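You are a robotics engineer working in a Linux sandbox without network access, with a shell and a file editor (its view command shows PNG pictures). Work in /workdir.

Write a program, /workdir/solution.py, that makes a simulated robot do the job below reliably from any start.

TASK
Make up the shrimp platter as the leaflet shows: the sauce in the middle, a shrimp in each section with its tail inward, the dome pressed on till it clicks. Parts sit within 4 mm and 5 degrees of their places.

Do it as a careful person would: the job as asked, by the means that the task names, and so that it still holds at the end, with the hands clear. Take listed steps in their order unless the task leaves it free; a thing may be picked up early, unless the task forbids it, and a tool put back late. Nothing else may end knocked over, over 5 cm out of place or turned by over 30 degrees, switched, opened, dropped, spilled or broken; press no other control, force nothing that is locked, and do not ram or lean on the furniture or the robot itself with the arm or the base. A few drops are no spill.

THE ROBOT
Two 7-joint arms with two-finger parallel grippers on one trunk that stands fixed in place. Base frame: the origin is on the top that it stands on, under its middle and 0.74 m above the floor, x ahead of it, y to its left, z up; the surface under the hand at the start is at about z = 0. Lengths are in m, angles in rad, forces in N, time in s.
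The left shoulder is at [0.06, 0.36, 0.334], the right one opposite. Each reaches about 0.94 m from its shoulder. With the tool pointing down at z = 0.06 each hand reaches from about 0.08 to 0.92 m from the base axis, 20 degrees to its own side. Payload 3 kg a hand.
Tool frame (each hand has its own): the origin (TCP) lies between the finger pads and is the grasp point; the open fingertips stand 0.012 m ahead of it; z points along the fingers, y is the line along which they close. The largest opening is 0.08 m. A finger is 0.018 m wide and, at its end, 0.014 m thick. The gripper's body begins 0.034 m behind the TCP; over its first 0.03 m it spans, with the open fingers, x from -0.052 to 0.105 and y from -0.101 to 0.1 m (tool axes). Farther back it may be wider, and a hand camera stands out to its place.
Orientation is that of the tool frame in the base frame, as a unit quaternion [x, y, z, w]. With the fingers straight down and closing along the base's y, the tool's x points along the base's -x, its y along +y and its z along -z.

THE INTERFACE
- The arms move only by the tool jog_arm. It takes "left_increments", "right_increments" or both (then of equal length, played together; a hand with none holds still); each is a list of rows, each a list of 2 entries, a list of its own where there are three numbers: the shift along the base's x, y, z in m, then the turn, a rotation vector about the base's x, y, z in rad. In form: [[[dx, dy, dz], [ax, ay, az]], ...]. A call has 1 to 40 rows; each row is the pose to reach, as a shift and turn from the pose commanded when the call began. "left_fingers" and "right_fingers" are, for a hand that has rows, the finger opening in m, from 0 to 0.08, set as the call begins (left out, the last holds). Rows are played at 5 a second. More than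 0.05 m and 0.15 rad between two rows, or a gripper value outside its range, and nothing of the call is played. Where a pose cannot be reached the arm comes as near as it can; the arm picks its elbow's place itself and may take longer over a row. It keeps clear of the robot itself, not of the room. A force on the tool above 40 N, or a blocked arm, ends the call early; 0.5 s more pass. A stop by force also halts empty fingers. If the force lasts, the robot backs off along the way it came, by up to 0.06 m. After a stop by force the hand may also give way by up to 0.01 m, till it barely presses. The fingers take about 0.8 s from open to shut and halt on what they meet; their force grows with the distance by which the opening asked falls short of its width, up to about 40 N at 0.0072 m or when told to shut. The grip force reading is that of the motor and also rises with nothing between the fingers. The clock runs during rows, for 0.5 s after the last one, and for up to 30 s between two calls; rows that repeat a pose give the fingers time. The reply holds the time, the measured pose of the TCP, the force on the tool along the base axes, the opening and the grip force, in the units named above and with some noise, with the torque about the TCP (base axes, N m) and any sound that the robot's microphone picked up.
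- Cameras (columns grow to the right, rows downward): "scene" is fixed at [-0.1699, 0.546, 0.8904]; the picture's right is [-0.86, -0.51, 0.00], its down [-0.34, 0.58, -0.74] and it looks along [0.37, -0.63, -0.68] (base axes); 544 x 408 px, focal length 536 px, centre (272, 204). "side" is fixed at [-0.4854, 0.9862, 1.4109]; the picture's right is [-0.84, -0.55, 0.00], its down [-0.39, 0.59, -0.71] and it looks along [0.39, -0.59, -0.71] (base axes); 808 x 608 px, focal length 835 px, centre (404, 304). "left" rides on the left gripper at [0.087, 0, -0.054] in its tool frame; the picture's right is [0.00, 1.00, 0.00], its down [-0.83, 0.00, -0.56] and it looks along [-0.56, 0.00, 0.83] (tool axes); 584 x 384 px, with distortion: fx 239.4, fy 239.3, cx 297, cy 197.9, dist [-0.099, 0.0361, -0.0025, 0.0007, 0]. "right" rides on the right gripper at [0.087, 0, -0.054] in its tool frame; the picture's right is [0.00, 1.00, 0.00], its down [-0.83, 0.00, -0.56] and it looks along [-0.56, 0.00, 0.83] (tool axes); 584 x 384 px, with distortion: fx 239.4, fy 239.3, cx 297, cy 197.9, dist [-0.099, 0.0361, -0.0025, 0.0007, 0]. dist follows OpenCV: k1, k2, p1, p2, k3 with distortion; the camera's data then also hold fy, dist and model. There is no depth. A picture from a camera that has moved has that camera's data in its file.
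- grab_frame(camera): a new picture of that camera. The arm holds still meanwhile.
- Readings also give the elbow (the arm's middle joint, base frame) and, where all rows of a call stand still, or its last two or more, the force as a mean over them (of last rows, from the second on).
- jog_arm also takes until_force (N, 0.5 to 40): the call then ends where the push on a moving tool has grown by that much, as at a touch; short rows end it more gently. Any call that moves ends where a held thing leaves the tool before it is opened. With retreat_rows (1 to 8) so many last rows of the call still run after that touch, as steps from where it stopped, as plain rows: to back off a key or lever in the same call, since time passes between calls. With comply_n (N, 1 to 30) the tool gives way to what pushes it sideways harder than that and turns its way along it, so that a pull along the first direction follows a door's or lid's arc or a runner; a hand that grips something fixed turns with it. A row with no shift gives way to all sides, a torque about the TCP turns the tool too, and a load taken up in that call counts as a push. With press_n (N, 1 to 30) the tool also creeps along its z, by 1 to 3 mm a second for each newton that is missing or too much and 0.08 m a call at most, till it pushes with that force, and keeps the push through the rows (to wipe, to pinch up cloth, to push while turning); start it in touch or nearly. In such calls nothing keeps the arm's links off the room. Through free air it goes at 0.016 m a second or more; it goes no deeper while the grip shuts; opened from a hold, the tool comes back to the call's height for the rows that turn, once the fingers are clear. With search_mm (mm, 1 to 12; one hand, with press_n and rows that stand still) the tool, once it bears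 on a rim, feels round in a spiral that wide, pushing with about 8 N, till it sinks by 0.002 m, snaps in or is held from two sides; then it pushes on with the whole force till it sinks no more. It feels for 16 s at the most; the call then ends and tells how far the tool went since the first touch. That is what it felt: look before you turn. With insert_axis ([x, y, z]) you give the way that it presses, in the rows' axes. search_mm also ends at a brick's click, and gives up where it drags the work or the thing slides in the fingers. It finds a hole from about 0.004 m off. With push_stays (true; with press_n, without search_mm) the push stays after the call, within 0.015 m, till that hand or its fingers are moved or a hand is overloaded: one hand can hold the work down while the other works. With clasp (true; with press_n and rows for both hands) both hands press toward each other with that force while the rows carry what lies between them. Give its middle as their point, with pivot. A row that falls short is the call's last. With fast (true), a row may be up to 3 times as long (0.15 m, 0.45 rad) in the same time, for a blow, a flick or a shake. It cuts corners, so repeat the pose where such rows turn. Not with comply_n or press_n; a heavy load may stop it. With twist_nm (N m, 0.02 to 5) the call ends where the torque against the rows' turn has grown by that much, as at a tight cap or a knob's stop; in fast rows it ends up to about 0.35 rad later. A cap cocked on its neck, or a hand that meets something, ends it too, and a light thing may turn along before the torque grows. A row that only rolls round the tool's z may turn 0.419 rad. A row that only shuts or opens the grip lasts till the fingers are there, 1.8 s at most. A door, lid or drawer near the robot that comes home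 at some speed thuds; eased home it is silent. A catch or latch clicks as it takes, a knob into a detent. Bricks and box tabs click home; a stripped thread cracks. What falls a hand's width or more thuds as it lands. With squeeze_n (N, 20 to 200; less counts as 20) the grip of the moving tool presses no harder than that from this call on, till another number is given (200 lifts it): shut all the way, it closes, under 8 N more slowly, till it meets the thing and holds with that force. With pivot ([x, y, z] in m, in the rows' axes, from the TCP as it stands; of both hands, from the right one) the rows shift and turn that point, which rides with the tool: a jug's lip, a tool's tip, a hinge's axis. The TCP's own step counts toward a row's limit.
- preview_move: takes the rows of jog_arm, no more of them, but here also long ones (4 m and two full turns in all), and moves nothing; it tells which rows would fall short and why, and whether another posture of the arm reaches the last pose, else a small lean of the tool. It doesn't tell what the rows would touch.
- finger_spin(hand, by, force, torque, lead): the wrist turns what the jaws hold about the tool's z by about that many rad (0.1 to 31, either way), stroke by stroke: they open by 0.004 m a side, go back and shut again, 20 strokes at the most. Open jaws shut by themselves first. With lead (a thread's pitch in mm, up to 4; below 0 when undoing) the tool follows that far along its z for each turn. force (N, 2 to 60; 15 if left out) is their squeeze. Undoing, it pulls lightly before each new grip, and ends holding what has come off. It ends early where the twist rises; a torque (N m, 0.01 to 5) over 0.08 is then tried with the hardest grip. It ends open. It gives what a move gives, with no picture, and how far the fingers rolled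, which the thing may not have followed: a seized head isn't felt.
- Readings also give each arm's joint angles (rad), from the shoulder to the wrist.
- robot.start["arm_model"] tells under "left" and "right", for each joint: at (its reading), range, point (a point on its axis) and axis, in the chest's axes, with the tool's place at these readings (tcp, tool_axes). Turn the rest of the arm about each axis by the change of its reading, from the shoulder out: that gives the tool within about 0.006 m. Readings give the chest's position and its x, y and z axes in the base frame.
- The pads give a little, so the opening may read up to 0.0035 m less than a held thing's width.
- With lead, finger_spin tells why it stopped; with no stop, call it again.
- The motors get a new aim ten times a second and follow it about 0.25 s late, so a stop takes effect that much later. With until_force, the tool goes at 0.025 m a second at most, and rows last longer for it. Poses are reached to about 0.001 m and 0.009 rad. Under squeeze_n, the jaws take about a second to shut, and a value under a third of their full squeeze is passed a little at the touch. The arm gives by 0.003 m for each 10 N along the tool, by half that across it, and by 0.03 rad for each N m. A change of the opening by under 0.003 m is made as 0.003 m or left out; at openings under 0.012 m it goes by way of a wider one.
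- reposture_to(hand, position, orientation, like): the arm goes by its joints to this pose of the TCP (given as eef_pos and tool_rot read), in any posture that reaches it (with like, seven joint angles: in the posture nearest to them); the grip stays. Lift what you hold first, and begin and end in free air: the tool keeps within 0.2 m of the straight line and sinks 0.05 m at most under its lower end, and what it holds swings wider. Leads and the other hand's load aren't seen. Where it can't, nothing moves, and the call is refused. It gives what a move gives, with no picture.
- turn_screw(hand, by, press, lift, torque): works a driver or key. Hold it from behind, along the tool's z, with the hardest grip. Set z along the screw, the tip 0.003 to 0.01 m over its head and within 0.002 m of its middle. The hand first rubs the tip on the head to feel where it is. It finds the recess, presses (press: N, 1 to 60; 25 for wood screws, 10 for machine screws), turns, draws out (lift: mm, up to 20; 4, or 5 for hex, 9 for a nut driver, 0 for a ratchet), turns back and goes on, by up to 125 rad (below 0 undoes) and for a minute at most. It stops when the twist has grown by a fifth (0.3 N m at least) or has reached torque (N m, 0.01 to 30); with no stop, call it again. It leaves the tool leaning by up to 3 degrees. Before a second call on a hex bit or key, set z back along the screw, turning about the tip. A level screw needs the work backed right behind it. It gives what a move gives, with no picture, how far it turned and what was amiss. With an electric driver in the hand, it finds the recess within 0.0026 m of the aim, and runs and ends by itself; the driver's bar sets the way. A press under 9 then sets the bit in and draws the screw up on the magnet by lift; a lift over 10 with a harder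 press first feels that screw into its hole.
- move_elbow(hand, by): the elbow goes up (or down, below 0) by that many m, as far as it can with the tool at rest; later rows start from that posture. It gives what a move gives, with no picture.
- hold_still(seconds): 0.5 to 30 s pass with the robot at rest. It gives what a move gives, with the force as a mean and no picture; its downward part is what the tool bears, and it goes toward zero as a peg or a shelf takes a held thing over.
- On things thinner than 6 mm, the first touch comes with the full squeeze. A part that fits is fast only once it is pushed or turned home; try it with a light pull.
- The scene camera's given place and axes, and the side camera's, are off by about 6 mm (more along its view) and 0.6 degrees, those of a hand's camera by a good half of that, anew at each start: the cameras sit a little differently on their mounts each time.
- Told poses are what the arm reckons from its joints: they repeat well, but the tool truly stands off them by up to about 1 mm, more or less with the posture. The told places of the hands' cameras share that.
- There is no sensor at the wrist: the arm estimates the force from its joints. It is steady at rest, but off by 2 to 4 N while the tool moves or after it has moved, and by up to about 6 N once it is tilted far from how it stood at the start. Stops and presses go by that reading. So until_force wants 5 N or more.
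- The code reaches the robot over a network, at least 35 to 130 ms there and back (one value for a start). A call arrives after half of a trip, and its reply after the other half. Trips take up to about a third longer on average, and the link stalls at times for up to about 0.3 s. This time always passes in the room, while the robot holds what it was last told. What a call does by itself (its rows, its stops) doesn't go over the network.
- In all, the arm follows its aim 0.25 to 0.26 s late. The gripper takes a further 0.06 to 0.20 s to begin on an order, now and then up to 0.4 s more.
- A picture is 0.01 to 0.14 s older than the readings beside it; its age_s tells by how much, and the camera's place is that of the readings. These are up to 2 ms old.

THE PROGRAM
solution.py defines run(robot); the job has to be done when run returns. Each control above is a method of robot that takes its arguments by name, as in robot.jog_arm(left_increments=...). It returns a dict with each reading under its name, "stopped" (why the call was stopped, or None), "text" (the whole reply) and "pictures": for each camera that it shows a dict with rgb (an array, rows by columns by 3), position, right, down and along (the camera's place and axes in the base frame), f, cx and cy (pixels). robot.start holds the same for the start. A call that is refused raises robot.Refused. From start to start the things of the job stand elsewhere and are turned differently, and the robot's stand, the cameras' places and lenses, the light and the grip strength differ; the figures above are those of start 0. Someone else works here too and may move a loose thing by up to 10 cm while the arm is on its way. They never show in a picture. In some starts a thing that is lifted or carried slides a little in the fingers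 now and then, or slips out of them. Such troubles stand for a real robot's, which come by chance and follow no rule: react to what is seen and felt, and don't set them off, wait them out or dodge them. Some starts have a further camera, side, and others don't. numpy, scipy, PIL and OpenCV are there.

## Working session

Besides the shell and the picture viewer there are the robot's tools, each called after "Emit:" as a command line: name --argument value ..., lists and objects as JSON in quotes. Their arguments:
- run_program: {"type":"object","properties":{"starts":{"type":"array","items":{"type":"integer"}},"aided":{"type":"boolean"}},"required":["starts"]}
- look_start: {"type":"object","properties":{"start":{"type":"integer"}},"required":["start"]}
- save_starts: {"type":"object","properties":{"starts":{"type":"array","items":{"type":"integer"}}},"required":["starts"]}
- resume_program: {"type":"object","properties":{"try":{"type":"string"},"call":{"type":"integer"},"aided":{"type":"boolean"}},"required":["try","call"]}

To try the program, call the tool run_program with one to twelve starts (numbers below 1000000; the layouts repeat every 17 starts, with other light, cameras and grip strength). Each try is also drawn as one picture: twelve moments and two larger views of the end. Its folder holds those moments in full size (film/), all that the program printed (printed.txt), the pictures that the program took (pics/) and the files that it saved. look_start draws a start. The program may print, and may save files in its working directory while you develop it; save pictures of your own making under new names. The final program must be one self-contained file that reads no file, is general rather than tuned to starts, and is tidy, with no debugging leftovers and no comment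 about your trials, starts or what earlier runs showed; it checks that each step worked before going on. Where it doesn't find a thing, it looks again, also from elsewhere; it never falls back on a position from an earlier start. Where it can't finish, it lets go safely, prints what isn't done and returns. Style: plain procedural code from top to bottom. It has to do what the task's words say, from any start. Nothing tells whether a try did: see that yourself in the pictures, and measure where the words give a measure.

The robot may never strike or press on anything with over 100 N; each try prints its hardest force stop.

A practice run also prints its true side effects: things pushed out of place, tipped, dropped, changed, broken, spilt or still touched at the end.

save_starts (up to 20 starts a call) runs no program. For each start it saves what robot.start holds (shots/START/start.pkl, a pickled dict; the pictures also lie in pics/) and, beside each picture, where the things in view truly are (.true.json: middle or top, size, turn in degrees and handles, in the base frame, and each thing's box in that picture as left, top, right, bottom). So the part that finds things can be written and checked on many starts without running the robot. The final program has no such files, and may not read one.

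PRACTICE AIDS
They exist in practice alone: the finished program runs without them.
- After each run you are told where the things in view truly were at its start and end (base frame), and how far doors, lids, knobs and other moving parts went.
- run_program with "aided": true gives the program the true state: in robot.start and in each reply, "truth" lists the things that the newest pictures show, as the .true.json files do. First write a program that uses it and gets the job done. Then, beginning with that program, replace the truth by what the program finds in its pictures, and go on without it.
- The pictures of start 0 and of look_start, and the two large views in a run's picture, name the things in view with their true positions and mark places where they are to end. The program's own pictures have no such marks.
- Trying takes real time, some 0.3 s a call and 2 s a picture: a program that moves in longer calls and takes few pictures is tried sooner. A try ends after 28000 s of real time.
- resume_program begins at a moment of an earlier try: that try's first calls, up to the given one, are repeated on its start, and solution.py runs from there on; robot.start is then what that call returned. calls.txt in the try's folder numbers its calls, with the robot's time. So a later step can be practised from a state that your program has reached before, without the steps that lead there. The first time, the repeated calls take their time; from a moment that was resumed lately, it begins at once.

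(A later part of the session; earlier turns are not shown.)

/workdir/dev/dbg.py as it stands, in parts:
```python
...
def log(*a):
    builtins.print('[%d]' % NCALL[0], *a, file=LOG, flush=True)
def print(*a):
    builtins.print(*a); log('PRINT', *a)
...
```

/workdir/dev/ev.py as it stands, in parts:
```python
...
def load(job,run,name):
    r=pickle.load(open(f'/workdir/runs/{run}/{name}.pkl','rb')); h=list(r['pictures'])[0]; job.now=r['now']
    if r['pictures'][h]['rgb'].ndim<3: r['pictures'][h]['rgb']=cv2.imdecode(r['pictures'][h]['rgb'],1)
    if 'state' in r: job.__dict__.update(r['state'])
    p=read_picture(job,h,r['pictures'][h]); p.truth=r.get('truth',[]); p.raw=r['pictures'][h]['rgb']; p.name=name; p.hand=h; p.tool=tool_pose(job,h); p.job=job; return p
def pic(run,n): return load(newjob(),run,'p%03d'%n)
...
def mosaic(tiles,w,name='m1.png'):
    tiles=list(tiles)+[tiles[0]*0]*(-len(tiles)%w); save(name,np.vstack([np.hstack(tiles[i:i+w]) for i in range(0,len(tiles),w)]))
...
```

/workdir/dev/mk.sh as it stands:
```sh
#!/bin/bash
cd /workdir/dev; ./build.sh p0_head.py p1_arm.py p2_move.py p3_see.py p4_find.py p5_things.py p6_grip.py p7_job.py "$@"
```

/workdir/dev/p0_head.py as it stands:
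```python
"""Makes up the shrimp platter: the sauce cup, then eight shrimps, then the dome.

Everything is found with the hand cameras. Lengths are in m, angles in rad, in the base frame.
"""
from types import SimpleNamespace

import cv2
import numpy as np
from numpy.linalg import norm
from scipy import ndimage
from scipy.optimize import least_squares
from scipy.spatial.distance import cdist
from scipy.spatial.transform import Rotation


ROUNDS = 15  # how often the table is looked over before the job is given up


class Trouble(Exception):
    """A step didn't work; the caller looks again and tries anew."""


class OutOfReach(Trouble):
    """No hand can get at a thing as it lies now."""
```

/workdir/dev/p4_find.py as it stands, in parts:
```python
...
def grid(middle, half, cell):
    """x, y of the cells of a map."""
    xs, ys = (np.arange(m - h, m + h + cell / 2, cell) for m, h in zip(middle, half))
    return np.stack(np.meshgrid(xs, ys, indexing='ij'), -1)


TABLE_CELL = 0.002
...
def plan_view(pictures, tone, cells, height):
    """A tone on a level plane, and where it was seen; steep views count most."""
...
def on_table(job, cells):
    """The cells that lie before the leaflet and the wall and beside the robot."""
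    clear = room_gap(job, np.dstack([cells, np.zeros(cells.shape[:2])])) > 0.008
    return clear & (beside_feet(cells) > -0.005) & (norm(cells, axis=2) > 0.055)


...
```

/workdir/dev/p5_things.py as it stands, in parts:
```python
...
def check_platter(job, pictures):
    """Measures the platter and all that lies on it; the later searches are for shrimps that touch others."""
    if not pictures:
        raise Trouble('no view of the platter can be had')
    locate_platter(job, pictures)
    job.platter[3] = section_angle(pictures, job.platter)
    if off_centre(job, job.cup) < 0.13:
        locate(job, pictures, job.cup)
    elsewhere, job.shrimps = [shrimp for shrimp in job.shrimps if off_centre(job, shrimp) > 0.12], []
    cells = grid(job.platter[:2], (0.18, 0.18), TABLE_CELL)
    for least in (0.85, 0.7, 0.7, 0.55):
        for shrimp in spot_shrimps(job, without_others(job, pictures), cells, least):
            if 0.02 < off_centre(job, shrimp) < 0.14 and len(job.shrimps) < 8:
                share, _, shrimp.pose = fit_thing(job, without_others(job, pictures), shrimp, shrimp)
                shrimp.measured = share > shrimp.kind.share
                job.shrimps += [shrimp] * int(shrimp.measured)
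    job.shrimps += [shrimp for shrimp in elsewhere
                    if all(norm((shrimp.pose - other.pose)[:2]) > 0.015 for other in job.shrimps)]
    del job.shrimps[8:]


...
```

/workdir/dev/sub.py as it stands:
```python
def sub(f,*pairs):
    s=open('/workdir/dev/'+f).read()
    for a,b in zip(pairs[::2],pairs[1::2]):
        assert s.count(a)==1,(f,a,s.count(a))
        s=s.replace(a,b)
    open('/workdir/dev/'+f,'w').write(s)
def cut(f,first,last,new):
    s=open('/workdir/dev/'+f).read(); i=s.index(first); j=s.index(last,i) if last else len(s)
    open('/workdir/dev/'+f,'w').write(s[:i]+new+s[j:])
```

```bash
cd /workdir/dev; cat > t.py <<'EOF'
from ev import *
job=pic('034_start10',49).job; C=[load(job,'034_start10','p%03d'%k) for k in range(44,50)]
cells = grid(job.platter[:2], (0.18, 0.18), TABLE_CELL); print(job.leaflet)
pink,seen=plan_view(C,'pink',cells,0.012)
a=(np.clip((pink+0.1)/0.3,0,1)*255*(0.4+0.6*on_table(job,cells))).astype(np.uint8)
mosaic([cv2.resize(np.dstack([a]*3)[::-1,::-1],(292,192))]+[cv2.resize(p.raw,(292,192)) for p in C],4)
EOF
python t.py
```

```text
namespace(foot=array([ 0.5, -0.3,  0. ]), yaw=np.float64(0.0), half_width=0.215)
```

View /workdir/dev/m1.png

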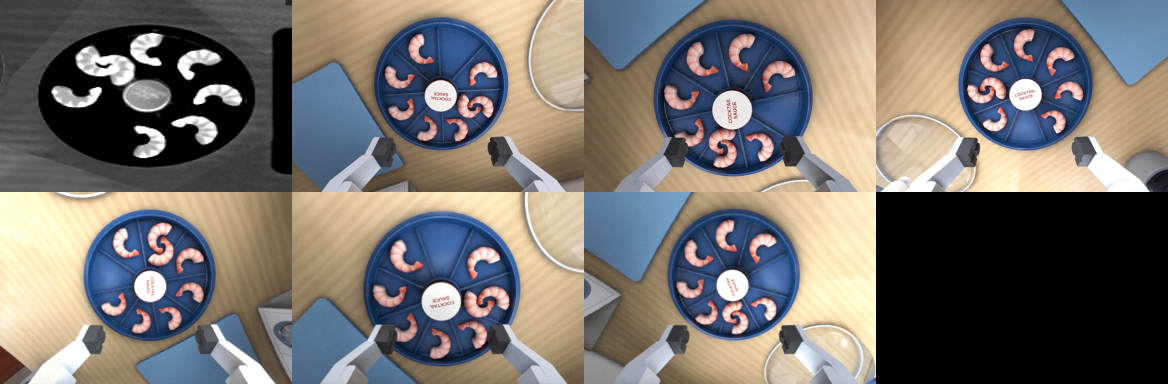

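```bash
cd /workdir/dev && python - <<'EOF'
from sub import *
sub('p5_things.py','(0.85, 0.7, 0.7, 0.55)','(0.85, 0.55, 0.55)')
EOF
python sv.py 034_start10; ./mk.sh dbg.py
```

```text
034_start10 6 8 of 8 M1 M0 M1 M1 M1 M1 M1 M1 t15
034_start10 28 8 of 8 M1 M0 M1 M1 M1 M1 M1 M1 t15
034_start10 44 8 of 8 M1 M0 M1 M1 M1 M1 M1 M1 t15
034_start10 56 8 of 8 M1 M0 M1 M1 M1 M1 M1 M1 t14
034_start10 72 8 of 8 M1 M0 M1 M1 M1 M1 M1 M1 t15
```

Emit:
resume_program --try "033_start10" --call 391 --aided true

```text
start 10: the program ran to its end; ended at 955 s after 247 calls; force stops 0; side effects: none; picture: runs/035_start10/film.png
truly, at the start (base frame, m): blue shrimp platter middle [0.368, 0.08, 0.012], turned -90.0 degrees; cocktail sauce cup middle [0.466, -0.125, 0.026], turned -30.0 degrees; cooked shrimp middle [0.495, -0.216, 0.016], turned 66.0 degrees; cooked shrimp middle [0.268, -0.208, 0.016], turned 20.0 degrees; cooked shrimp middle [0.257, -0.344, 0.015], turned 19.0 degrees; cooked shrimp middle [0.095, -0.163, 0.008], turned -53.0 degrees; cooked shrimp middle [0.358, -0.208, 0.016], turned 10.0 degrees; cooked shrimp middle [0.389, -0.325, 0.016], turned -143.0 degrees; cooked shrimp middle [0.174, -0.085, 0.008], turned -87.0 degrees; cooked shrimp middle [0.476, -0.314, 0.016], turned 164.0 degrees; clear platter dome middle [0.421, 0.39, 0.042], turned 9.0 degrees; shrimp platter leaflet middle [0.642, -0.315, 0.133], turned -90.0 degrees; chicken piece middle [0.367, -0.41, 0.02], turned -97.0 degrees; chicken piece middle [0.367, -0.471, 0.02], turned -71.0 degrees; blue cutting board middle [0.358, -0.21, 0.004], turned -90.0 degrees; celery piece middle [0.306, -0.41, 0.017], turned -75.0 degrees
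truly, at the end (base frame, m): blue shrimp platter middle [0.368, 0.08, 0.012], turned -90.0 degrees; cocktail sauce cup middle [0.369, 0.079, 0.025], turned -120.0 degrees; cooked shrimp middle [0.366, 0.166, 0.015], turned 89.0 degrees; cooked shrimp middle [0.454, 0.081, 0.015], turned 0.0 degrees; cooked shrimp middle [0.304, 0.138, 0.015], turned 135.0 degrees; cooked shrimp middle [0.283, 0.076, 0.015], turned -179.0 degrees; cooked shrimp middle [0.431, 0.02, 0.015], turned -44.0 degrees; cooked shrimp middle [0.429, 0.142, 0.015], turned 44.0 degrees; cooked shrimp middle [0.309, 0.016, 0.015], turned -133.0 degrees; cooked shrimp middle [0.37, -0.007, 0.015], turned -90.0 degrees; clear platter dome middle [0.368, 0.08, 0.056], turned 9.0 degrees; blue cutting board middle [0.358, -0.21, 0.004], turned -90.0 degrees
the shrimp has slipped out of the fingers; looking again
The shrimp platter is made up and its dome has clicked home.
VERDICT  cup 1.4 z25 0.7/-1/0 1.2/0/0 2.3/0/0 2.6/1/0 0.3/1/0 1.3/-1/0 1.6/2/0 0.3/0/0 dome 0.0 z56
calls 247 pics 45 time 955 cpu 50
```

```bash
cd /workdir/dev; W=200 ./lg 035_start10 50 215 "choose\|PRINT\|STOP\|feel\|fingers" | cut -c1-150 | head -30
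```

```text
[50] CH (0.439 0.112 0.011 y177.0) right place op 27 dir -85 pitch 0 follow 0.30 cost 3.7 rise 3.7 [ 1. 0.5 -0.1 1.9 -0. 0.7 0.9]
[58] CH (0.439 0.111 0.011 y176.9) right place op 27 dir -85 pitch 12 follow 0.30 cost 3.8 rise 2.1 [ 1.3 0.5 -0.4 2.1 -0.1 0.5 1. ]
[69] feel 0.6 [ 0.5 0.3 -0.1] z 28.9 F [-1. 0.8 1.2]
[70] fingers 16.5 -> 20.7 8 N
[71] PRINT the shrimp has slipped out of the fingers
[76] feel 0.9 [-0.8 0.1 0.2] z 53.2 F [-1.2 -0.6 -2. ]
[77] fingers 27.0 -> 27.2 0 N
[132] CH (0.434 0.111 0.013 y-173.1) right place op 27 dir -85 pitch 0 follow 0.30 cost 2.9 rise 2.3 [ 1. 0.5 -0.1 2. -0. 0.7 0.7]
[145] feel 0.7 [-0.1 -0.2 -0.7] z 31.3 F [-0.6 -1.1 -1. ]
[146] fingers 16.5 -> 19.9 10 N
[156] feel 1.3 [ 0.6 0.1 -1.1] z 26.5 F [-1.7 -2.2 0.1]
[157] fingers 26.0 -> 25.8 0 N
[160] CH (0.426 0.142 0.007 y40.8) right place op 27 dir 95 pitch 0 follow 0.30 cost 1.5 rise 0.0 [0.8 0.6 0.2 2. 0. 0.6 0.1]
[172] feel 0.9 [-0.3 -0.2 -0.9] z 23.3 F [-0.4 -0.8 0.6]
[173] fingers 16.5 -> 20.2 12 N
[180] feel 0.1 [ 0. -0.1 -0.1] z 24.0 F [-2. 0.7 -0.8]
[181] fingers 26.0 -> 26.0 0 N
[211] choose dome (0.422 0.388 0.000 y0.0) left place [ 0. 0. 71.] op 56 dir 0 pitch 0 cost 0.0 rise 0.0 [-0.1 -0.2 0. 2.8 0. 0.5 -1.6]
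```

Emit:
run_program --starts '[13,14,15,16]' --aided true

```text
start 13: the program ran to its end; ended at 1061 s after 696 calls; force stops 0; side effects: none; picture: runs/036_start13/film.png
truly, at the start (base frame, m): blue shrimp platter middle [0.382, 0.137, 0.012], turned -86.0 degrees; cocktail sauce cup middle [0.407, -0.088, 0.026], turned -178.0 degrees; cooked shrimp middle [0.208, -0.084, 0.016], turned 14.0 degrees; cooked shrimp middle [0.097, 0.087, 0.008], turned -14.0 degrees; cooked shrimp middle [0.189, -0.274, 0.014], turned 13.0 degrees; cooked shrimp middle [0.472, -0.322, 0.008], turned 15.0 degrees; cooked shrimp middle [0.216, -0.159, 0.016], turned 144.0 degrees; cooked shrimp middle [0.34, -0.255, 0.016], turned -11.0 degrees; cooked shrimp middle [0.451, -0.164, 0.016], turned 4.0 degrees; cooked shrimp middle [0.492, -0.231, 0.012], turned -95.0 degrees; clear platter dome middle [0.334, 0.448, 0.042], turned 89.0 degrees; shrimp platter leaflet middle [0.639, -0.259, 0.133], turned -91.0 degrees; blue cutting board middle [0.34, -0.174, 0.004], turned -91.0 degrees; chicken piece middle [0.367, -0.36, 0.02], turned -97.0 degrees; chicken piece middle [0.367, -0.421, 0.02], turned -71.0 degrees; celery piece middle [0.306, -0.36, 0.017], turned -75.0 degrees
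truly, at the end (base frame, m): blue shrimp platter middle [0.382, 0.137, 0.012], turned -86.0 degrees; cocktail sauce cup middle [0.382, 0.137, 0.025], turned -178.0 degrees; cooked shrimp middle [0.326, 0.069, 0.015], turned -131.0 degrees; cooked shrimp middle [0.119, 0.082, 0.008], turned 0.0 degrees; cooked shrimp middle [0.372, 0.222, 0.015], turned 96.0 degrees; cooked shrimp middle [0.501, -0.325, 0.008], turned 65.0 degrees; cooked shrimp middle [0.467, 0.146, 0.015], turned 5.0 degrees; cooked shrimp middle [0.448, 0.082, 0.015], turned -42.0 degrees; cooked shrimp middle [0.437, 0.205, 0.015], turned 49.0 degrees; cooked shrimp middle [0.391, 0.052, 0.015], turned -86.0 degrees; clear platter dome middle [0.334, 0.448, 0.042], turned 89.0 degrees; blue cutting board middle [0.341, -0.175, 0.004], turned -91.0 degrees
truly, parts that move: third window sash turns from 0 (shut) to 80 (open) degrees: 0 at the start, 0 to 0 on the way, 0 at the end
the shrimp has slipped out of the fingers; looking again
the shrimp is not where it was seen; looking again
the shrimp has slipped out of the fingers; looking again
the shrimp has slipped out of the fingers; looking again
the shrimp has slipped out of the fingers; looking again
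Not done: 2 of the sections lack a shrimp that lies right; the dome is not pressed home
VERDICT  cup 0.0 z25 1.4/0/0 193.1/170/0 2.4/2/0 391.8/151/0 1.7/1/0 0.8/-1/0 1.3/0/0 1.7/0/0 dome 314.7 z42
calls 696 pics 116 time 1061 cpu 130

start 14: the program ran to its end; ended at 848 s after 586 calls; force stops 0; side effects: none; picture: runs/036_start14/film.png
truly, at the start (base frame, m): blue shrimp platter middle [0.347, 0.181, 0.012], turned -91.0 degrees; cocktail sauce cup middle [0.271, -0.14, 0.026], turned -135.0 degrees; cooked shrimp middle [0.216, -0.03, 0.012], turned 172.0 degrees; cooked shrimp middle [0.463, -0.193, 0.016], turned 71.0 degrees; cooked shrimp middle [0.079, -0.201, 0.008], turned -131.0 degrees; cooked shrimp middle [0.441, -0.028, 0.016], turned -3.0 degrees; cooked shrimp middle [0.389, -0.146, 0.016], turned 13.0 degrees; cooked shrimp middle [0.358, -0.244, 0.014], turned -59.0 degrees; cooked shrimp middle [0.594, 0.145, 0.008], turned -124.0 degrees; cooked shrimp middle [0.475, -0.307, 0.008], turned -4.0 degrees; clear platter dome middle [0.425, 0.538, 0.042], turned 41.0 degrees; shrimp platter leaflet middle [0.642, -0.215, 0.133], turned -90.0 degrees; blue cutting board middle [0.383, -0.106, 0.004], turned -87.0 degrees
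truly, at the end (base frame, m): blue shrimp platter middle [0.347, 0.181, 0.012], turned -91.0 degrees; cocktail sauce cup middle [0.347, 0.18, 0.025], turned 47.0 degrees; cooked shrimp middle [0.408, 0.243, 0.015], turned 46.0 degrees; cooked shrimp middle [0.346, 0.267, 0.015], turned 87.0 degrees; cooked shrimp middle [0.286, 0.119, 0.015], turned -139.0 degrees; cooked shrimp middle [0.409, 0.12, 0.015], turned -45.0 degrees; cooked shrimp middle [0.433, 0.181, 0.015], turned -1.0 degrees; cooked shrimp middle [0.348, 0.093, 0.015], turned -93.0 degrees; cooked shrimp middle [0.285, 0.241, 0.015], turned 132.0 degrees; cooked shrimp middle [0.26, 0.179, 0.015], turned 179.0 degrees; clear platter dome middle [0.347, 0.181, 0.056], turned 41.0 degrees; blue cutting board middle [0.383, -0.106, 0.004], turned -87.0 degrees
truly, parts that move: third window handle turns from 0 (shut) to 90 (open) degrees: 0 at the start, 0 to 0 on the way, 0 at the end; third window sash turns from 0 (shut) to 80 (open) degrees: 0 at the start, 0 to 0 on the way, 0 at the end
the sauce cup is not where it was seen; looking again
The shrimp platter is made up and its dome has clicked home.
VERDICT  cup 1.0 z25 0.3/2/0 0.9/-2/0 0.3/-3/0 0.3/1/0 0.9/0/0 1.4/-2/0 1.0/-2/0 1.5/0/0 dome 0.0 z56
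calls 586 pics 96 time 848 cpu 67

start 15: the program ran to its end; ended at 567 s after 399 calls; force stops 0; side effects: none; picture: runs/036_start15/film.png
truly, at the start (base frame, m): blue shrimp platter middle [0.347, 0.292, 0.012], turned -98.0 degrees; cocktail sauce cup middle [0.477, -0.097, 0.026], turned 34.0 degrees; cooked shrimp middle [0.269, 0.075, 0.016], turned -20.0 degrees; cooked shrimp middle [0.268, -0.008, 0.016], turned 20.0 degrees; cooked shrimp middle [0.216, -0.12, 0.016], turned -179.0 degrees; cooked shrimp middle [0.409, 0.091, 0.016], turned 177.0 degrees; cooked shrimp middle [0.358, -0.008, 0.016], turned 10.0 degrees; cooked shrimp middle [0.344, -0.105, 0.016], turned 12.0 degrees; cooked shrimp middle [0.485, 0.055, 0.016], turned -145.0 degrees; cooked shrimp middle [0.078, 0.107, 0.008], turned 38.0 degrees; clear platter dome middle [0.222, 0.591, 0.042], turned 89.0 degrees; shrimp platter leaflet middle [0.636, -0.109, 0.133], turned -90.0 degrees; blue cutting board middle [0.358, -0.01, 0.004], turned -90.0 degrees
truly, at the end (base frame, m): blue shrimp platter middle [0.347, 0.292, 0.012], turned -98.0 degrees; cocktail sauce cup middle [0.349, 0.291, 0.025], turned 125.0 degrees; cooked shrimp middle [0.281, 0.238, 0.015], turned -141.0 degrees; cooked shrimp middle [0.434, 0.284, 0.015], turned -6.0 degrees; cooked shrimp middle [0.261, 0.302, 0.015], turned 172.0 degrees; cooked shrimp middle [0.416, 0.347, 0.015], turned 36.0 degrees; cooked shrimp middle [0.402, 0.226, 0.015], turned -52.0 degrees; cooked shrimp middle [0.357, 0.379, 0.015], turned 84.0 degrees; cooked shrimp middle [0.339, 0.207, 0.015], turned -99.0 degrees; cooked shrimp middle [0.294, 0.361, 0.015], turned 128.0 degrees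; clear platter dome middle [0.347, 0.292, 0.056], turned 89.0 degrees; blue cutting board middle [0.358, -0.01, 0.004], turned -90.0 degrees
The shrimp platter is made up and its dome has clicked home.
VERDICT  cup 2.2 z25 2.1/2/0 2.3/2/0 0.2/0/0 1.6/-1/0 2.4/1/0 0.9/2/0 2.4/-1/0 1.2/1/0 dome 0.0 z56
calls 399 pics 62 time 567 cpu 45

start 16: the program ran to its end; ended at 596 s after 430 calls; force stops 0; side effects: none; picture: runs/036_start16/film.png
truly, at the start (base frame, m): blue shrimp platter middle [0.368, 0.13, 0.012], turned -90.0 degrees; cocktail sauce cup middle [0.395, -0.056, 0.026], turned -81.0 degrees; cooked shrimp middle [0.246, -0.076, 0.016], turned -99.0 degrees; cooked shrimp middle [0.418, -0.151, 0.016], turned 123.0 degrees; cooked shrimp middle [0.116, -0.026, 0.008], turned -91.0 degrees; cooked shrimp middle [0.184, -0.227, 0.008], turned -54.0 degrees; cooked shrimp middle [0.273, -0.262, 0.016], turned 164.0 degrees; cooked shrimp middle [0.191, 0.087, 0.008], turned 102.0 degrees; cooked shrimp middle [0.345, -0.123, 0.016], turned 2.0 degrees; cooked shrimp middle [0.452, -0.373, 0.008], turned 128.0 degrees; clear platter dome middle [0.43, 0.464, 0.042], turned 119.0 degrees; shrimp platter leaflet middle [0.629, -0.205, 0.133], turned -92.0 degrees; blue cutting board middle [0.358, -0.16, 0.004], turned -90.0 degrees; chicken piece middle [0.367, -0.36, 0.02], turned -97.0 degrees
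truly, at the end (base frame, m): blue shrimp platter middle [0.368, 0.13, 0.012], turned -90.0 degrees; cocktail sauce cup middle [0.368, 0.131, 0.025], turned 99.0 degrees; cooked shrimp middle [0.371, 0.043, 0.015], turned -87.0 degrees; cooked shrimp middle [0.428, 0.193, 0.015], turned 45.0 degrees; cooked shrimp middle [0.365, 0.216, 0.015], turned 89.0 degrees; cooked shrimp middle [0.31, 0.067, 0.015], turned -134.0 degrees; cooked shrimp middle [0.456, 0.134, 0.015], turned -1.0 degrees; cooked shrimp middle [0.281, 0.127, 0.015], turned -179.0 degrees; cooked shrimp middle [0.433, 0.07, 0.015], turned -47.0 degrees; cooked shrimp middle [0.305, 0.189, 0.015], turned 135.0 degrees; clear platter dome middle [0.368, 0.13, 0.056], turned 119.0 degrees; blue cutting board middle [0.358, -0.16, 0.004], turned -90.0 degrees; shrimp platter leaflet middle [0.629, -0.205, 0.133], turned -92.0 degrees
truly, parts that move: small cooker dial turns from 0 (shut) to 180 (open) degrees: 0 at the start, 0 to 0 on the way, 0 at the end; third window handle turns from 0 (shut) to 90 (open) degrees: 0 at the start, 0 to 0 on the way, 0 at the end
The shrimp platter is made up and its dome has clicked home.
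VERDICT  cup 1.0 z25 1.0/3/0 0.3/0/0 1.2/-1/0 1.9/1/0 2.4/-1/0 1.0/1/0 2.3/-2/0 0.9/0/0 dome 0.0 z56
calls 430 pics 65 time 596 cpu 42
```

```bash
cd /workdir/dev; W=200 ./lg 036_start13 50 700 "choose\|PRINT\|STOP\|fingers [0-9.]* -> [0-9.]*  [1-9]\|SHORT\|REACH\|found" | cut -c1-150 | tail -62;  W=200 ./lg 036_start14 50 700 | grep -B5 "PRINT the sauce" | cut -c1-170
```

```text
[60] fingers 51.0 -> 55.0 18 N
[75] CH (0.338 -0.254 0.005 y-10.0) left place op 30 dir 95 pitch 0 cost 0.9 rise 1.5 [ 1.2 0.7 -0. 1.7 0. 0.7 1.1]
[86] fingers 16.5 -> 19.8 18 N
[102] CH (0.452 -0.164 0.005 y0.0) left place op 30 dir 95 pitch 0 cost 0.9 rise 1.5 [ 0.9 0.6 -0. 1.8 0. 0.7 1. ]
[113] fingers 16.5 -> 19.9 17 N
[130] CH (0.214 -0.158 0.005 y140.0) left place op 30 dir -85 pitch 0 cost 0.9 rise 1.5 [ 1.3 0.4 -0. 2.2 0. 0.5 0.7]
[141] fingers 16.5 -> 20.0 16 N
[158] CH (0.490 -0.228 0.005 y-90.0) right fetch [ 18. -11. 7.] op 31 dir -165 pitch 0 cost 5.3 rise 0.5 [ 0.2 0.2 0. 2.6 -0. 0.3 0. ]
[165] CH (0.490 -0.230 0.002 y-95.5 l19.8) right fetch [ 18. -11. 7.] op 31 dir -165 pitch 0 cost 5.0 rise 0.0 [0. 0.4 0.2 2.3 0. 0.9 0.1]
[177] fingers 17.5 -> 18.7 6 N
[178] fingers 14.4 -> 17.8 16 N
[188] CH (0.320 -0.100 0.008 y-9.5) left place op 30 dir 95 pitch 0 cost 0.0 rise 0.0 [ 1.1 0.3 -0. 2.3 0. 0.5 1. ]
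[202] fingers 16.5 -> 19.9 17 N
[216] CH (0.206 -0.084 0.005 y20.0) left place op 30 dir -85 pitch 0 cost 0.9 rise 1.5 [ 1.3 0.2 -0. 2.5 0. 0.4 -1.4]
[227] fingers 16.5 -> 20.0 16 N
[247] CH (0.190 -0.274 0.005 y10.0) left place op 30 dir -85 pitch 8 cost 2.3 rise 2.7 [ 1.1 0.6 0.2 1.9 0. 0.7 -1.6]
[253] CH (0.190 -0.273 0.004 y11.8 l16.2) left fetch op 30 dir -85 pitch 24 cost 4.3 rise 3.8 [ 1.1 0.6 0.2 1.9 0. 0.6 -1.6]
[259] CH (0.190 -0.273 0.004 y11.9 l16.2) left fetch [10. 1. 6.] op 57 dir -45 pitch 15 cost 9.1 rise 0.6 [ 1.6 0.6 -0.2 2.1 -0. 0.3 -0.7]
[271] fingers 47.5 -> 46.2 3 N
[272] STOP jog_arm stopped in row 2 (left hand): the held thing left the tool
[273] fingers 44.4 -> 45.4 4 N
[274] fingers 41.3 -> 43.3 11 N
[275] STOP jog_arm stopped in row 3 (left hand): the held thing left the tool
[275] PRINT the shrimp has slipped out of the fingers
[334] found 8 upturned 0 platter (0.381 0.136 0.000 y4.5) board [ 339. -173.7] [254.9 278.8] mount [ 1.5 1.5 8.2 -2.5 4.9 1.3] [ 1.2 -1.6 0.7 -2.7 -0.
[334] CH (0.184 -0.280 0.005 y40.0) left place op 30 dir -85 pitch 16 cost 3.6 rise 3.8 [ 0.9 0.6 0.4 2. 0. 0.4 -1.1]
[339] CH (0.185 -0.280 0.004 y33.8 l14.8) left fetch [19. -4. 7.] op 35 dir -120 pitch 24 cost 7.5 rise 0.0 [ 1.1 0.6 0.2 1.8 0. 0.7 -1.8]
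[361] CH (0.320 -0.100 0.008 y6.9) right place op 30 dir 95 pitch 0 cost 0.0 rise 0.0 [ 0.9 0. -0.1 2.8 0. 0.3 0.6]
[370] PRINT the shrimp is not where it was seen
[420] found 8 upturned 0 platter (0.381 0.136 0.000 y4.5) board [ 338.8 -173.8] [254.9 278.9] mount [ 1.6 1.5 8.2 -2.5 4.5 0.7] [ 0.9 -2. 0.6 -3.7 -0.
[420] CH (0.184 -0.282 0.005 y50.0) left fetch [19. -4. 7.] op 35 dir -120 pitch 12 cost 7.9 rise 2.3 [ 1. 0.6 0.3 1.9 0. 0.7 -1.6]
[426] CH (0.184 -0.281 0.003 y38.2 l15.7) left fetch [19. -4. 7.] op 35 dir -120 pitch 24 cost 7.8 rise 0.5 [ 1. 0.6 0.3 1.9 -0. 0.6 -1.7]
[436] fingers 23.5 -> 22.8 1 N
[437] fingers 20.4 -> 21.6 8 N
[438] fingers 17.3 -> 20.6 16 N
[448] CH (0.320 -0.100 0.008 y-2.0) right place op 30 dir 95 pitch 0 cost 0.0 rise 0.0 [ 0.8 0. -0. 2.8 0. 0.3 0.8]
[464] fingers 16.5 -> 20.0 18 N
[481] CH (0.470 -0.322 0.005 y20.0) right place op 30 dir 95 pitch 0 cost 0.9 rise 1.5 [ 0.1 0.1 0. 2.7 -0. 0.3 -0.3]
[485] CH (0.472 -0.322 0.000 y15.2) right place op 27 dir 95 pitch 0 follow 0.30 cost 3.0 rise 2.5 [-0.2 0.2 0.3 2.7 0.1 0.4 -0.4]
[497] STOP jog_arm stopped in row 2 (right hand): the held thing left the tool
[500] CH (0.471 -0.322 0.000 y14.8) right place op 27 dir 95 pitch 0 follow 0.30 cost 3.0 rise 2.5 [-0.2 0.2 0.3 2.7 0.2 0.4 -0.4]
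[511] fingers 16.5 -> 17.0 4 N
[513] CH (0.475 -0.322 0.000 y10.9) right place op 27 dir -85 pitch -12 follow 0.30 cost 4.7 rise 3.7 [-0.9 0.2 0.9 2.8 0. 0. -3.4]
[526] fingers 16.5 -> 16.9 1 N
[528] CH (0.477 -0.322 0.000 y13.8) right fetch [19. -4. 7.] op 35 dir 60 pitch 0 cost 5.5 rise 0.0 [ 0.1 0.2 0. 2.6 -0. 0.3 0.4]
[541] fingers 20.4 -> 22.2 9 N
[542] STOP jog_arm stopped in row 7 (right hand): the held thing left the tool
[542] PRINT the shrimp has slipped out of the fingers
[602] found 8 upturned 0 platter (0.381 0.136 0.000 y4.2) board [ 340.2 -175.3] [254.5 278.9] mount [ 1.8 1.5 8.3 -2.4 4. 1.5] [ 1.1 -1.9 0.5 -3.1 -0.
[602] CH (0.098 0.088 0.005 y-20.0) right place op 30 dir -85 pitch 16 cost 1.3 rise 0.0 [ 0.5 0.4 0.8 2.6 0. 0.3 -1.6]
[616] fingers 16.5 -> 19.1 14 N
[617] STOP jog_arm stopped in row 3 (right hand): the held thing left the tool
[617] PRINT the shrimp has slipped out of the fingers
[673] found 8 upturned 0 platter (0.381 0.136 0.000 y4.2) board [ 340.2 -174.9] [254.5 279.2] mount [ 1.4 1.9 8.2 -1.4 5. 1.5] [ 1. -1.8 0.7 -3.1 -0.5
[673] CH (0.110 0.084 0.005 y-10.0) right place op 30 dir 95 pitch -16 cost 1.3 rise 0.0 [0.5 0.4 0.8 2.5 0. 0.4 1.4]
[687] fingers 16.5 -> 18.4 11 N
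[688] STOP jog_arm stopped in row 3 (right hand): the held thing left the tool
[688] PRINT the shrimp has slipped out of the fingers
[696] PRINT Not done: 2 of the sections lack a shrimp that lies right; the dome is not pressed home
[696] PRINT VERDICT cup 0.0 z25 1.4/0/0 193.1/170/0 2.4/2/0 391.8/151/0 1.7/1/0 0.8/-1/0 1.3/0/0 1.7/0/0 dome 314.7 z42
[696] PRINT calls 696 pics 116 time 1061 cpu 130
[53] locate sauce cup pic [12] (0.270 -0.140 0.008 y0.0) moved 2.4 share 1.00 err [-0.1 -0.8 0. ] yaw 0.0 
[56] locate sauce cup pic [13] (0.270 -0.140 0.008 y0.0) moved 0.0 share 0.15 err [-56.1 15.2 0. ] yaw 0.0 
[56] PRINT the sauce cup is not where it was seen
```

```bash
cd /workdir/dev; (W=200 ./lg 036_start13 339 370; W=200 ./lg 036_start13 485 545;  W=200 ./lg 036_start13 603 620; W=200 ./lg 036_start13 674 690 ) | grep -v "PP\|CH" | cut -c1-140
```

```text
[339] LS [56] (0.185 -0.280 0.004 y33.8 l14.8) moved 1.9 share 0.94 err [-0.4 -0.6 -1. ] yaw -1.2 tilt 15 
[344] LS [57] (0.183 -0.280 0.002 y34.3 l14.7) moved 2.9 share 0.91 err [-2.3 -0.7 -3.2] yaw -0.7 tilt 15 
[344] LS [56, 57] (0.185 -0.280 0.004 y34.0 l15.0) moved 2.9 share 0.91 
[347] LS [58] (0.184 -0.280 0.003 y33.6 l15.4) moved 1.8 share 0.93 err [-1.8 -0.5 -2.2] yaw -1.4 tilt 15 
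[347] LS [56, 57, 58] (0.185 -0.280 0.004 y33.8 l15.2) moved 1.8 share 0.93 
[350] feel 0.3 [0.2 0.2 0.1] z 23.9 F [-0.2 1.6 2.7]
[351] fingers 23.5 -> 25.0 0 N
[359] feel 0.4 [-0.3 -0.1 -0.2] z 24.9 F [1.8 3.2 2.3]
[360] fingers 35.0 -> 34.9 0 N
[370] LS [59] (0.320 -0.100 0.008 y6.9) moved 0.0 share 0.00 err [ -71. -152. 1.] yaw 92.9 
[370] PRINT the shrimp is not where it was seen
[485] LS [79] (0.472 -0.322 0.000 y15.2) moved 5.4 share 0.83 err [ 0.1 -0.5 0. ] yaw 0.2 
[489] LS [80] (0.472 -0.322 0.000 y15.0) moved 0.3 share 0.86 err [ 0.1 -0.8 0. ] yaw 0.0 
[492] LS [81] (0.471 -0.322 0.000 y14.8) moved 0.2 share 0.75 err [-0.1 -0.9 0. ] yaw -0.2 
[496] feel 1.4 [ 0.2 0. -1.4] z 19.3 F [ 0. -1.6 0.5]
[497] STOP jog_arm stopped in row 2 (right hand): the held thing left the tool
[498] fingers 16.5 -> 16.3 0 N
[499] fingers 27.0 -> 27.4 0 N
[503] LS [82] (0.474 -0.322 0.000 y11.6) moved 2.7 share 0.79 err [-0.4 -0.8 0. ] yaw 0.6 
[506] LS [83] (0.475 -0.322 0.000 y10.9) moved 0.5 share 0.82 err [-0. -0.8 0. ] yaw -0.1 
[510] feel 1.7 [-0.4 -0.1 -1.6] z 19.5 F [-0.5 -1.7 1.6]
[511] fingers 16.5 -> 17.0 4 N
[512] fingers 27.0 -> 27.5 0 N
[518] LS [84] (0.477 -0.322 0.000 y13.9) moved 2.7 share 0.87 err [-0.4 -0.1 0. ] yaw 0.9 
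[521] LS [85] (0.477 -0.322 0.000 y13.8) moved 0.2 share 0.83 err [-0.2 -0.1 0. ] yaw 0.8 
[525] feel 2.2 [ 1.1 -0.6 -1.8] z 21.0 F [-0.5 0.6 1.5]
[526] fingers 16.5 -> 16.9 1 N
[527] fingers 27.0 -> 26.8 0 N
[533] LS [86] (0.477 -0.320 0.000 y14.0) moved 1.7 share 0.88 err [-1.1 -0.4 0. ] yaw -1.0 
[536] LS [87] (0.478 -0.320 0.000 y14.3) moved 0.1 share 0.85 err [-1. -0.5 0. ] yaw -0.7 
[539] feel 0.4 [0. 0.4 0.2] z 15.3 F [-0.9 -0.1 0.8]
[540] fingers 23.5 -> 24.8 0 N
[541] fingers 20.4 -> 22.2 9 N
[542] STOP jog_arm stopped in row 7 (right hand): the held thing left the tool
[542] PRINT the shrimp has slipped out of the fingers
[609] LS [100] (0.097 0.087 0.000 y-13.5) moved 5.1 share 0.89 err [0.2 0.4 0. ] yaw 0.5 
[612] LS [101] (0.096 0.087 0.000 y-13.7) moved 0.3 share 0.89 err [-0.1 0.4 0. ] yaw 0.3 
[615] feel 0.5 [0.5 0. 0.1] z 15.8 F [ 0.2 -1.2 -2. ]
[616] fingers 16.5 -> 19.1 14 N
[617] STOP jog_arm stopped in row 3 (right hand): the held thing left the tool
[617] PRINT the shrimp has slipped out of the fingers
[680] LS [114] (0.107 0.083 0.000 y-6.8) moved 5.7 share 0.97 err [-0.7 -0.2 0. ] yaw -0.8 
[683] LS [115] (0.107 0.083 0.000 y-7.0) moved 0.2 share 0.96 err [-0.6 -0.3 0. ] yaw -1.0 
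[686] feel 0.7 [ 0.6 -0.1 -0.3] z 16.5 F [-0.1 -1.9 -0.9]
[687] fingers 16.5 -> 18.4 11 N
[688] STOP jog_arm stopped in row 3 (right hand): the held thing left the tool
[688] PRINT the shrimp has slipped out of the fingers
```

```bash
cd /workdir/dev; cat > st.py <<'EOF'
import re,glob,sys,collections
rows=[]
for f in sorted(glob.glob('/workdir/runs/0[2-9]*/log.txt')):
    if f.split('/')[3]<sys.argv[1]: continue
    L=open(f).read().split('\n'); ch=None
    for i,l in enumerate(L):
        if ' choose ' in l: ch=l; n=0; feel=None
        m=re.search(r' feel ([\d.]+)',l)
        if m and ch and feel is None: feel=float(m.group(1))
        m=re.search(r'fingers ([\d.]+) -> ([\d.]+)  (\d+) N',l)
        if m and ch and 'shrimp' in ch:
            j=i
            while 'fingers' in L[j+1] and float(re.search(r'fingers ([\d.]+)',L[j+1]+' fingers 99').group(1))<float(m.group(1)) if 'STOP' not in L[j+1] else False: j+=1
            mm=re.search(r'fingers ([\d.]+) -> ([\d.]+)  (\d+) N',L[j]); rest=' '.join(L[j+1:j+4])
            res='slip' if ('left the tool' in L[j+1] or 'slipped' in L[j+1]) else 'miss' if 'fingers' in L[j+1] else 'ok'
            c=re.search(r'l([\d.]+)\) (\w+) (\w+) (\[.*?\]) op (\d+) dir (-?\d+) pitch (-?\d+) (?:follow ([\d.]+) )?cost [\d.]+ rise ([\d.]+)',ch)
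            lean,hand,use,pt,op,d,p,fo,rise=c.groups(); pt=[float(x) for x in pt[1:-1].split()]
            hollow=pt[0]==-3.5; up=hollow and pt[1]<0
            sp=int(p)*(1 if (int(d)>0) else -1) if hollow else abs(int(p))
            key=('hollow'+'U'*up+('T' if op=='27' else ''),sp) if hollow else ('%g,%g'%(pt[0],abs(pt[1])),0)
            rows.append((key,res,float(mm.group(2)),float(rise),feel,float(lean),int(p),f.split('/')[3])); ch=None
G=collections.defaultdict(list)
for r in rows: G[r[0]].append(r)
for k in sorted(G):
    v=G[k]; ok=[r for r in v if r[1]=='ok']
    print(k,'ok %d/%d'%(len(ok),len(v)),'gap %.1f'%(sum(r[2] for r in ok)/max(len(ok),1)),' '.join('%s(g%.1f r%.1f l%.0f p%d)'%(r[1],r[2],r[3],r[5],r[6]) for r in v if r[1]!='ok'))
EOF
python st.py 022
```

```text
('-27,20.7', 0) ok 0/1 gap 0.0 miss(g80.0 r1.9 l0 p24)
('-29,11', 0) ok 0/1 gap 0.0 miss(g80.0 r1.9 l0 p24)
('0,6', 0) ok 0/1 gap 0.0 miss(g79.8 r5.6 l32 p0)
('1,7', 0) ok 0/1 gap 0.0 slip(g48.8 r0.0 l20 p24)
('10,1', 0) ok 0/1 gap 0.0 slip(g46.2 r0.6 l16 p15)
('18,11', 0) ok 11/12 gap 17.5 miss(g79.7 r0.0 l0 p0)
('18,14', 0) ok 3/5 gap 18.1 miss(g80.1 r0.0 l25 p20) miss(g17.6 r0.0 l13 p20)
('19,4', 0) ok 3/4 gap 22.5 slip(g22.2 r0.0 l0 p0)
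('2,6', 0) ok 2/3 gap 48.2 miss(g44.0 r7.9 l14 p-24)
('21,9', 0) ok 1/1 gap 20.7 
('hollow', -36) ok 1/1 gap 15.7 
('hollow', -16) ok 1/5 gap 18.4 slip(g19.3 r0.0 l20 p16) miss(g16.5 r7.8 l15 p-16) slip(g19.1 r0.0 l0 p16) slip(g18.4 r0.0 l0 p-16)
('hollow', -8) ok 4/6 gap 35.4 miss(g80.1 r7.3 l0 p8) miss(g16.5 r7.3 l0 p8)
('hollow', 0) ok 100/101 gap 20.7 miss(g79.4 r0.0 l0 p0)
('hollow', 8) ok 12/13 gap 19.9 miss(g80.0 r0.0 l0 p8)
('hollow', 16) ok 1/1 gap 20.5 
('hollowT', -12) ok 0/2 gap 0.0 slip(g19.9 r6.5 l8 p12) slip(g20.7 r2.1 l0 p12)
('hollowT', 0) ok 38/43 gap 20.0 slip(g19.2 r2.2 l24 p0) miss(g17.6 r1.8 l38 p0) slip(g18.5 r0.4 l38 p0) miss(g16.3 r2.5 l0 p0) miss(g17.0 r2.5 l0 p0)
('hollowT', 12) ok 1/2 gap 20.5 miss(g16.9 r3.7 l0 p-12)
('hollowU', -8) ok 18/18 gap 19.7 
('hollowU', 0) ok 3/3 gap 19.7 
```

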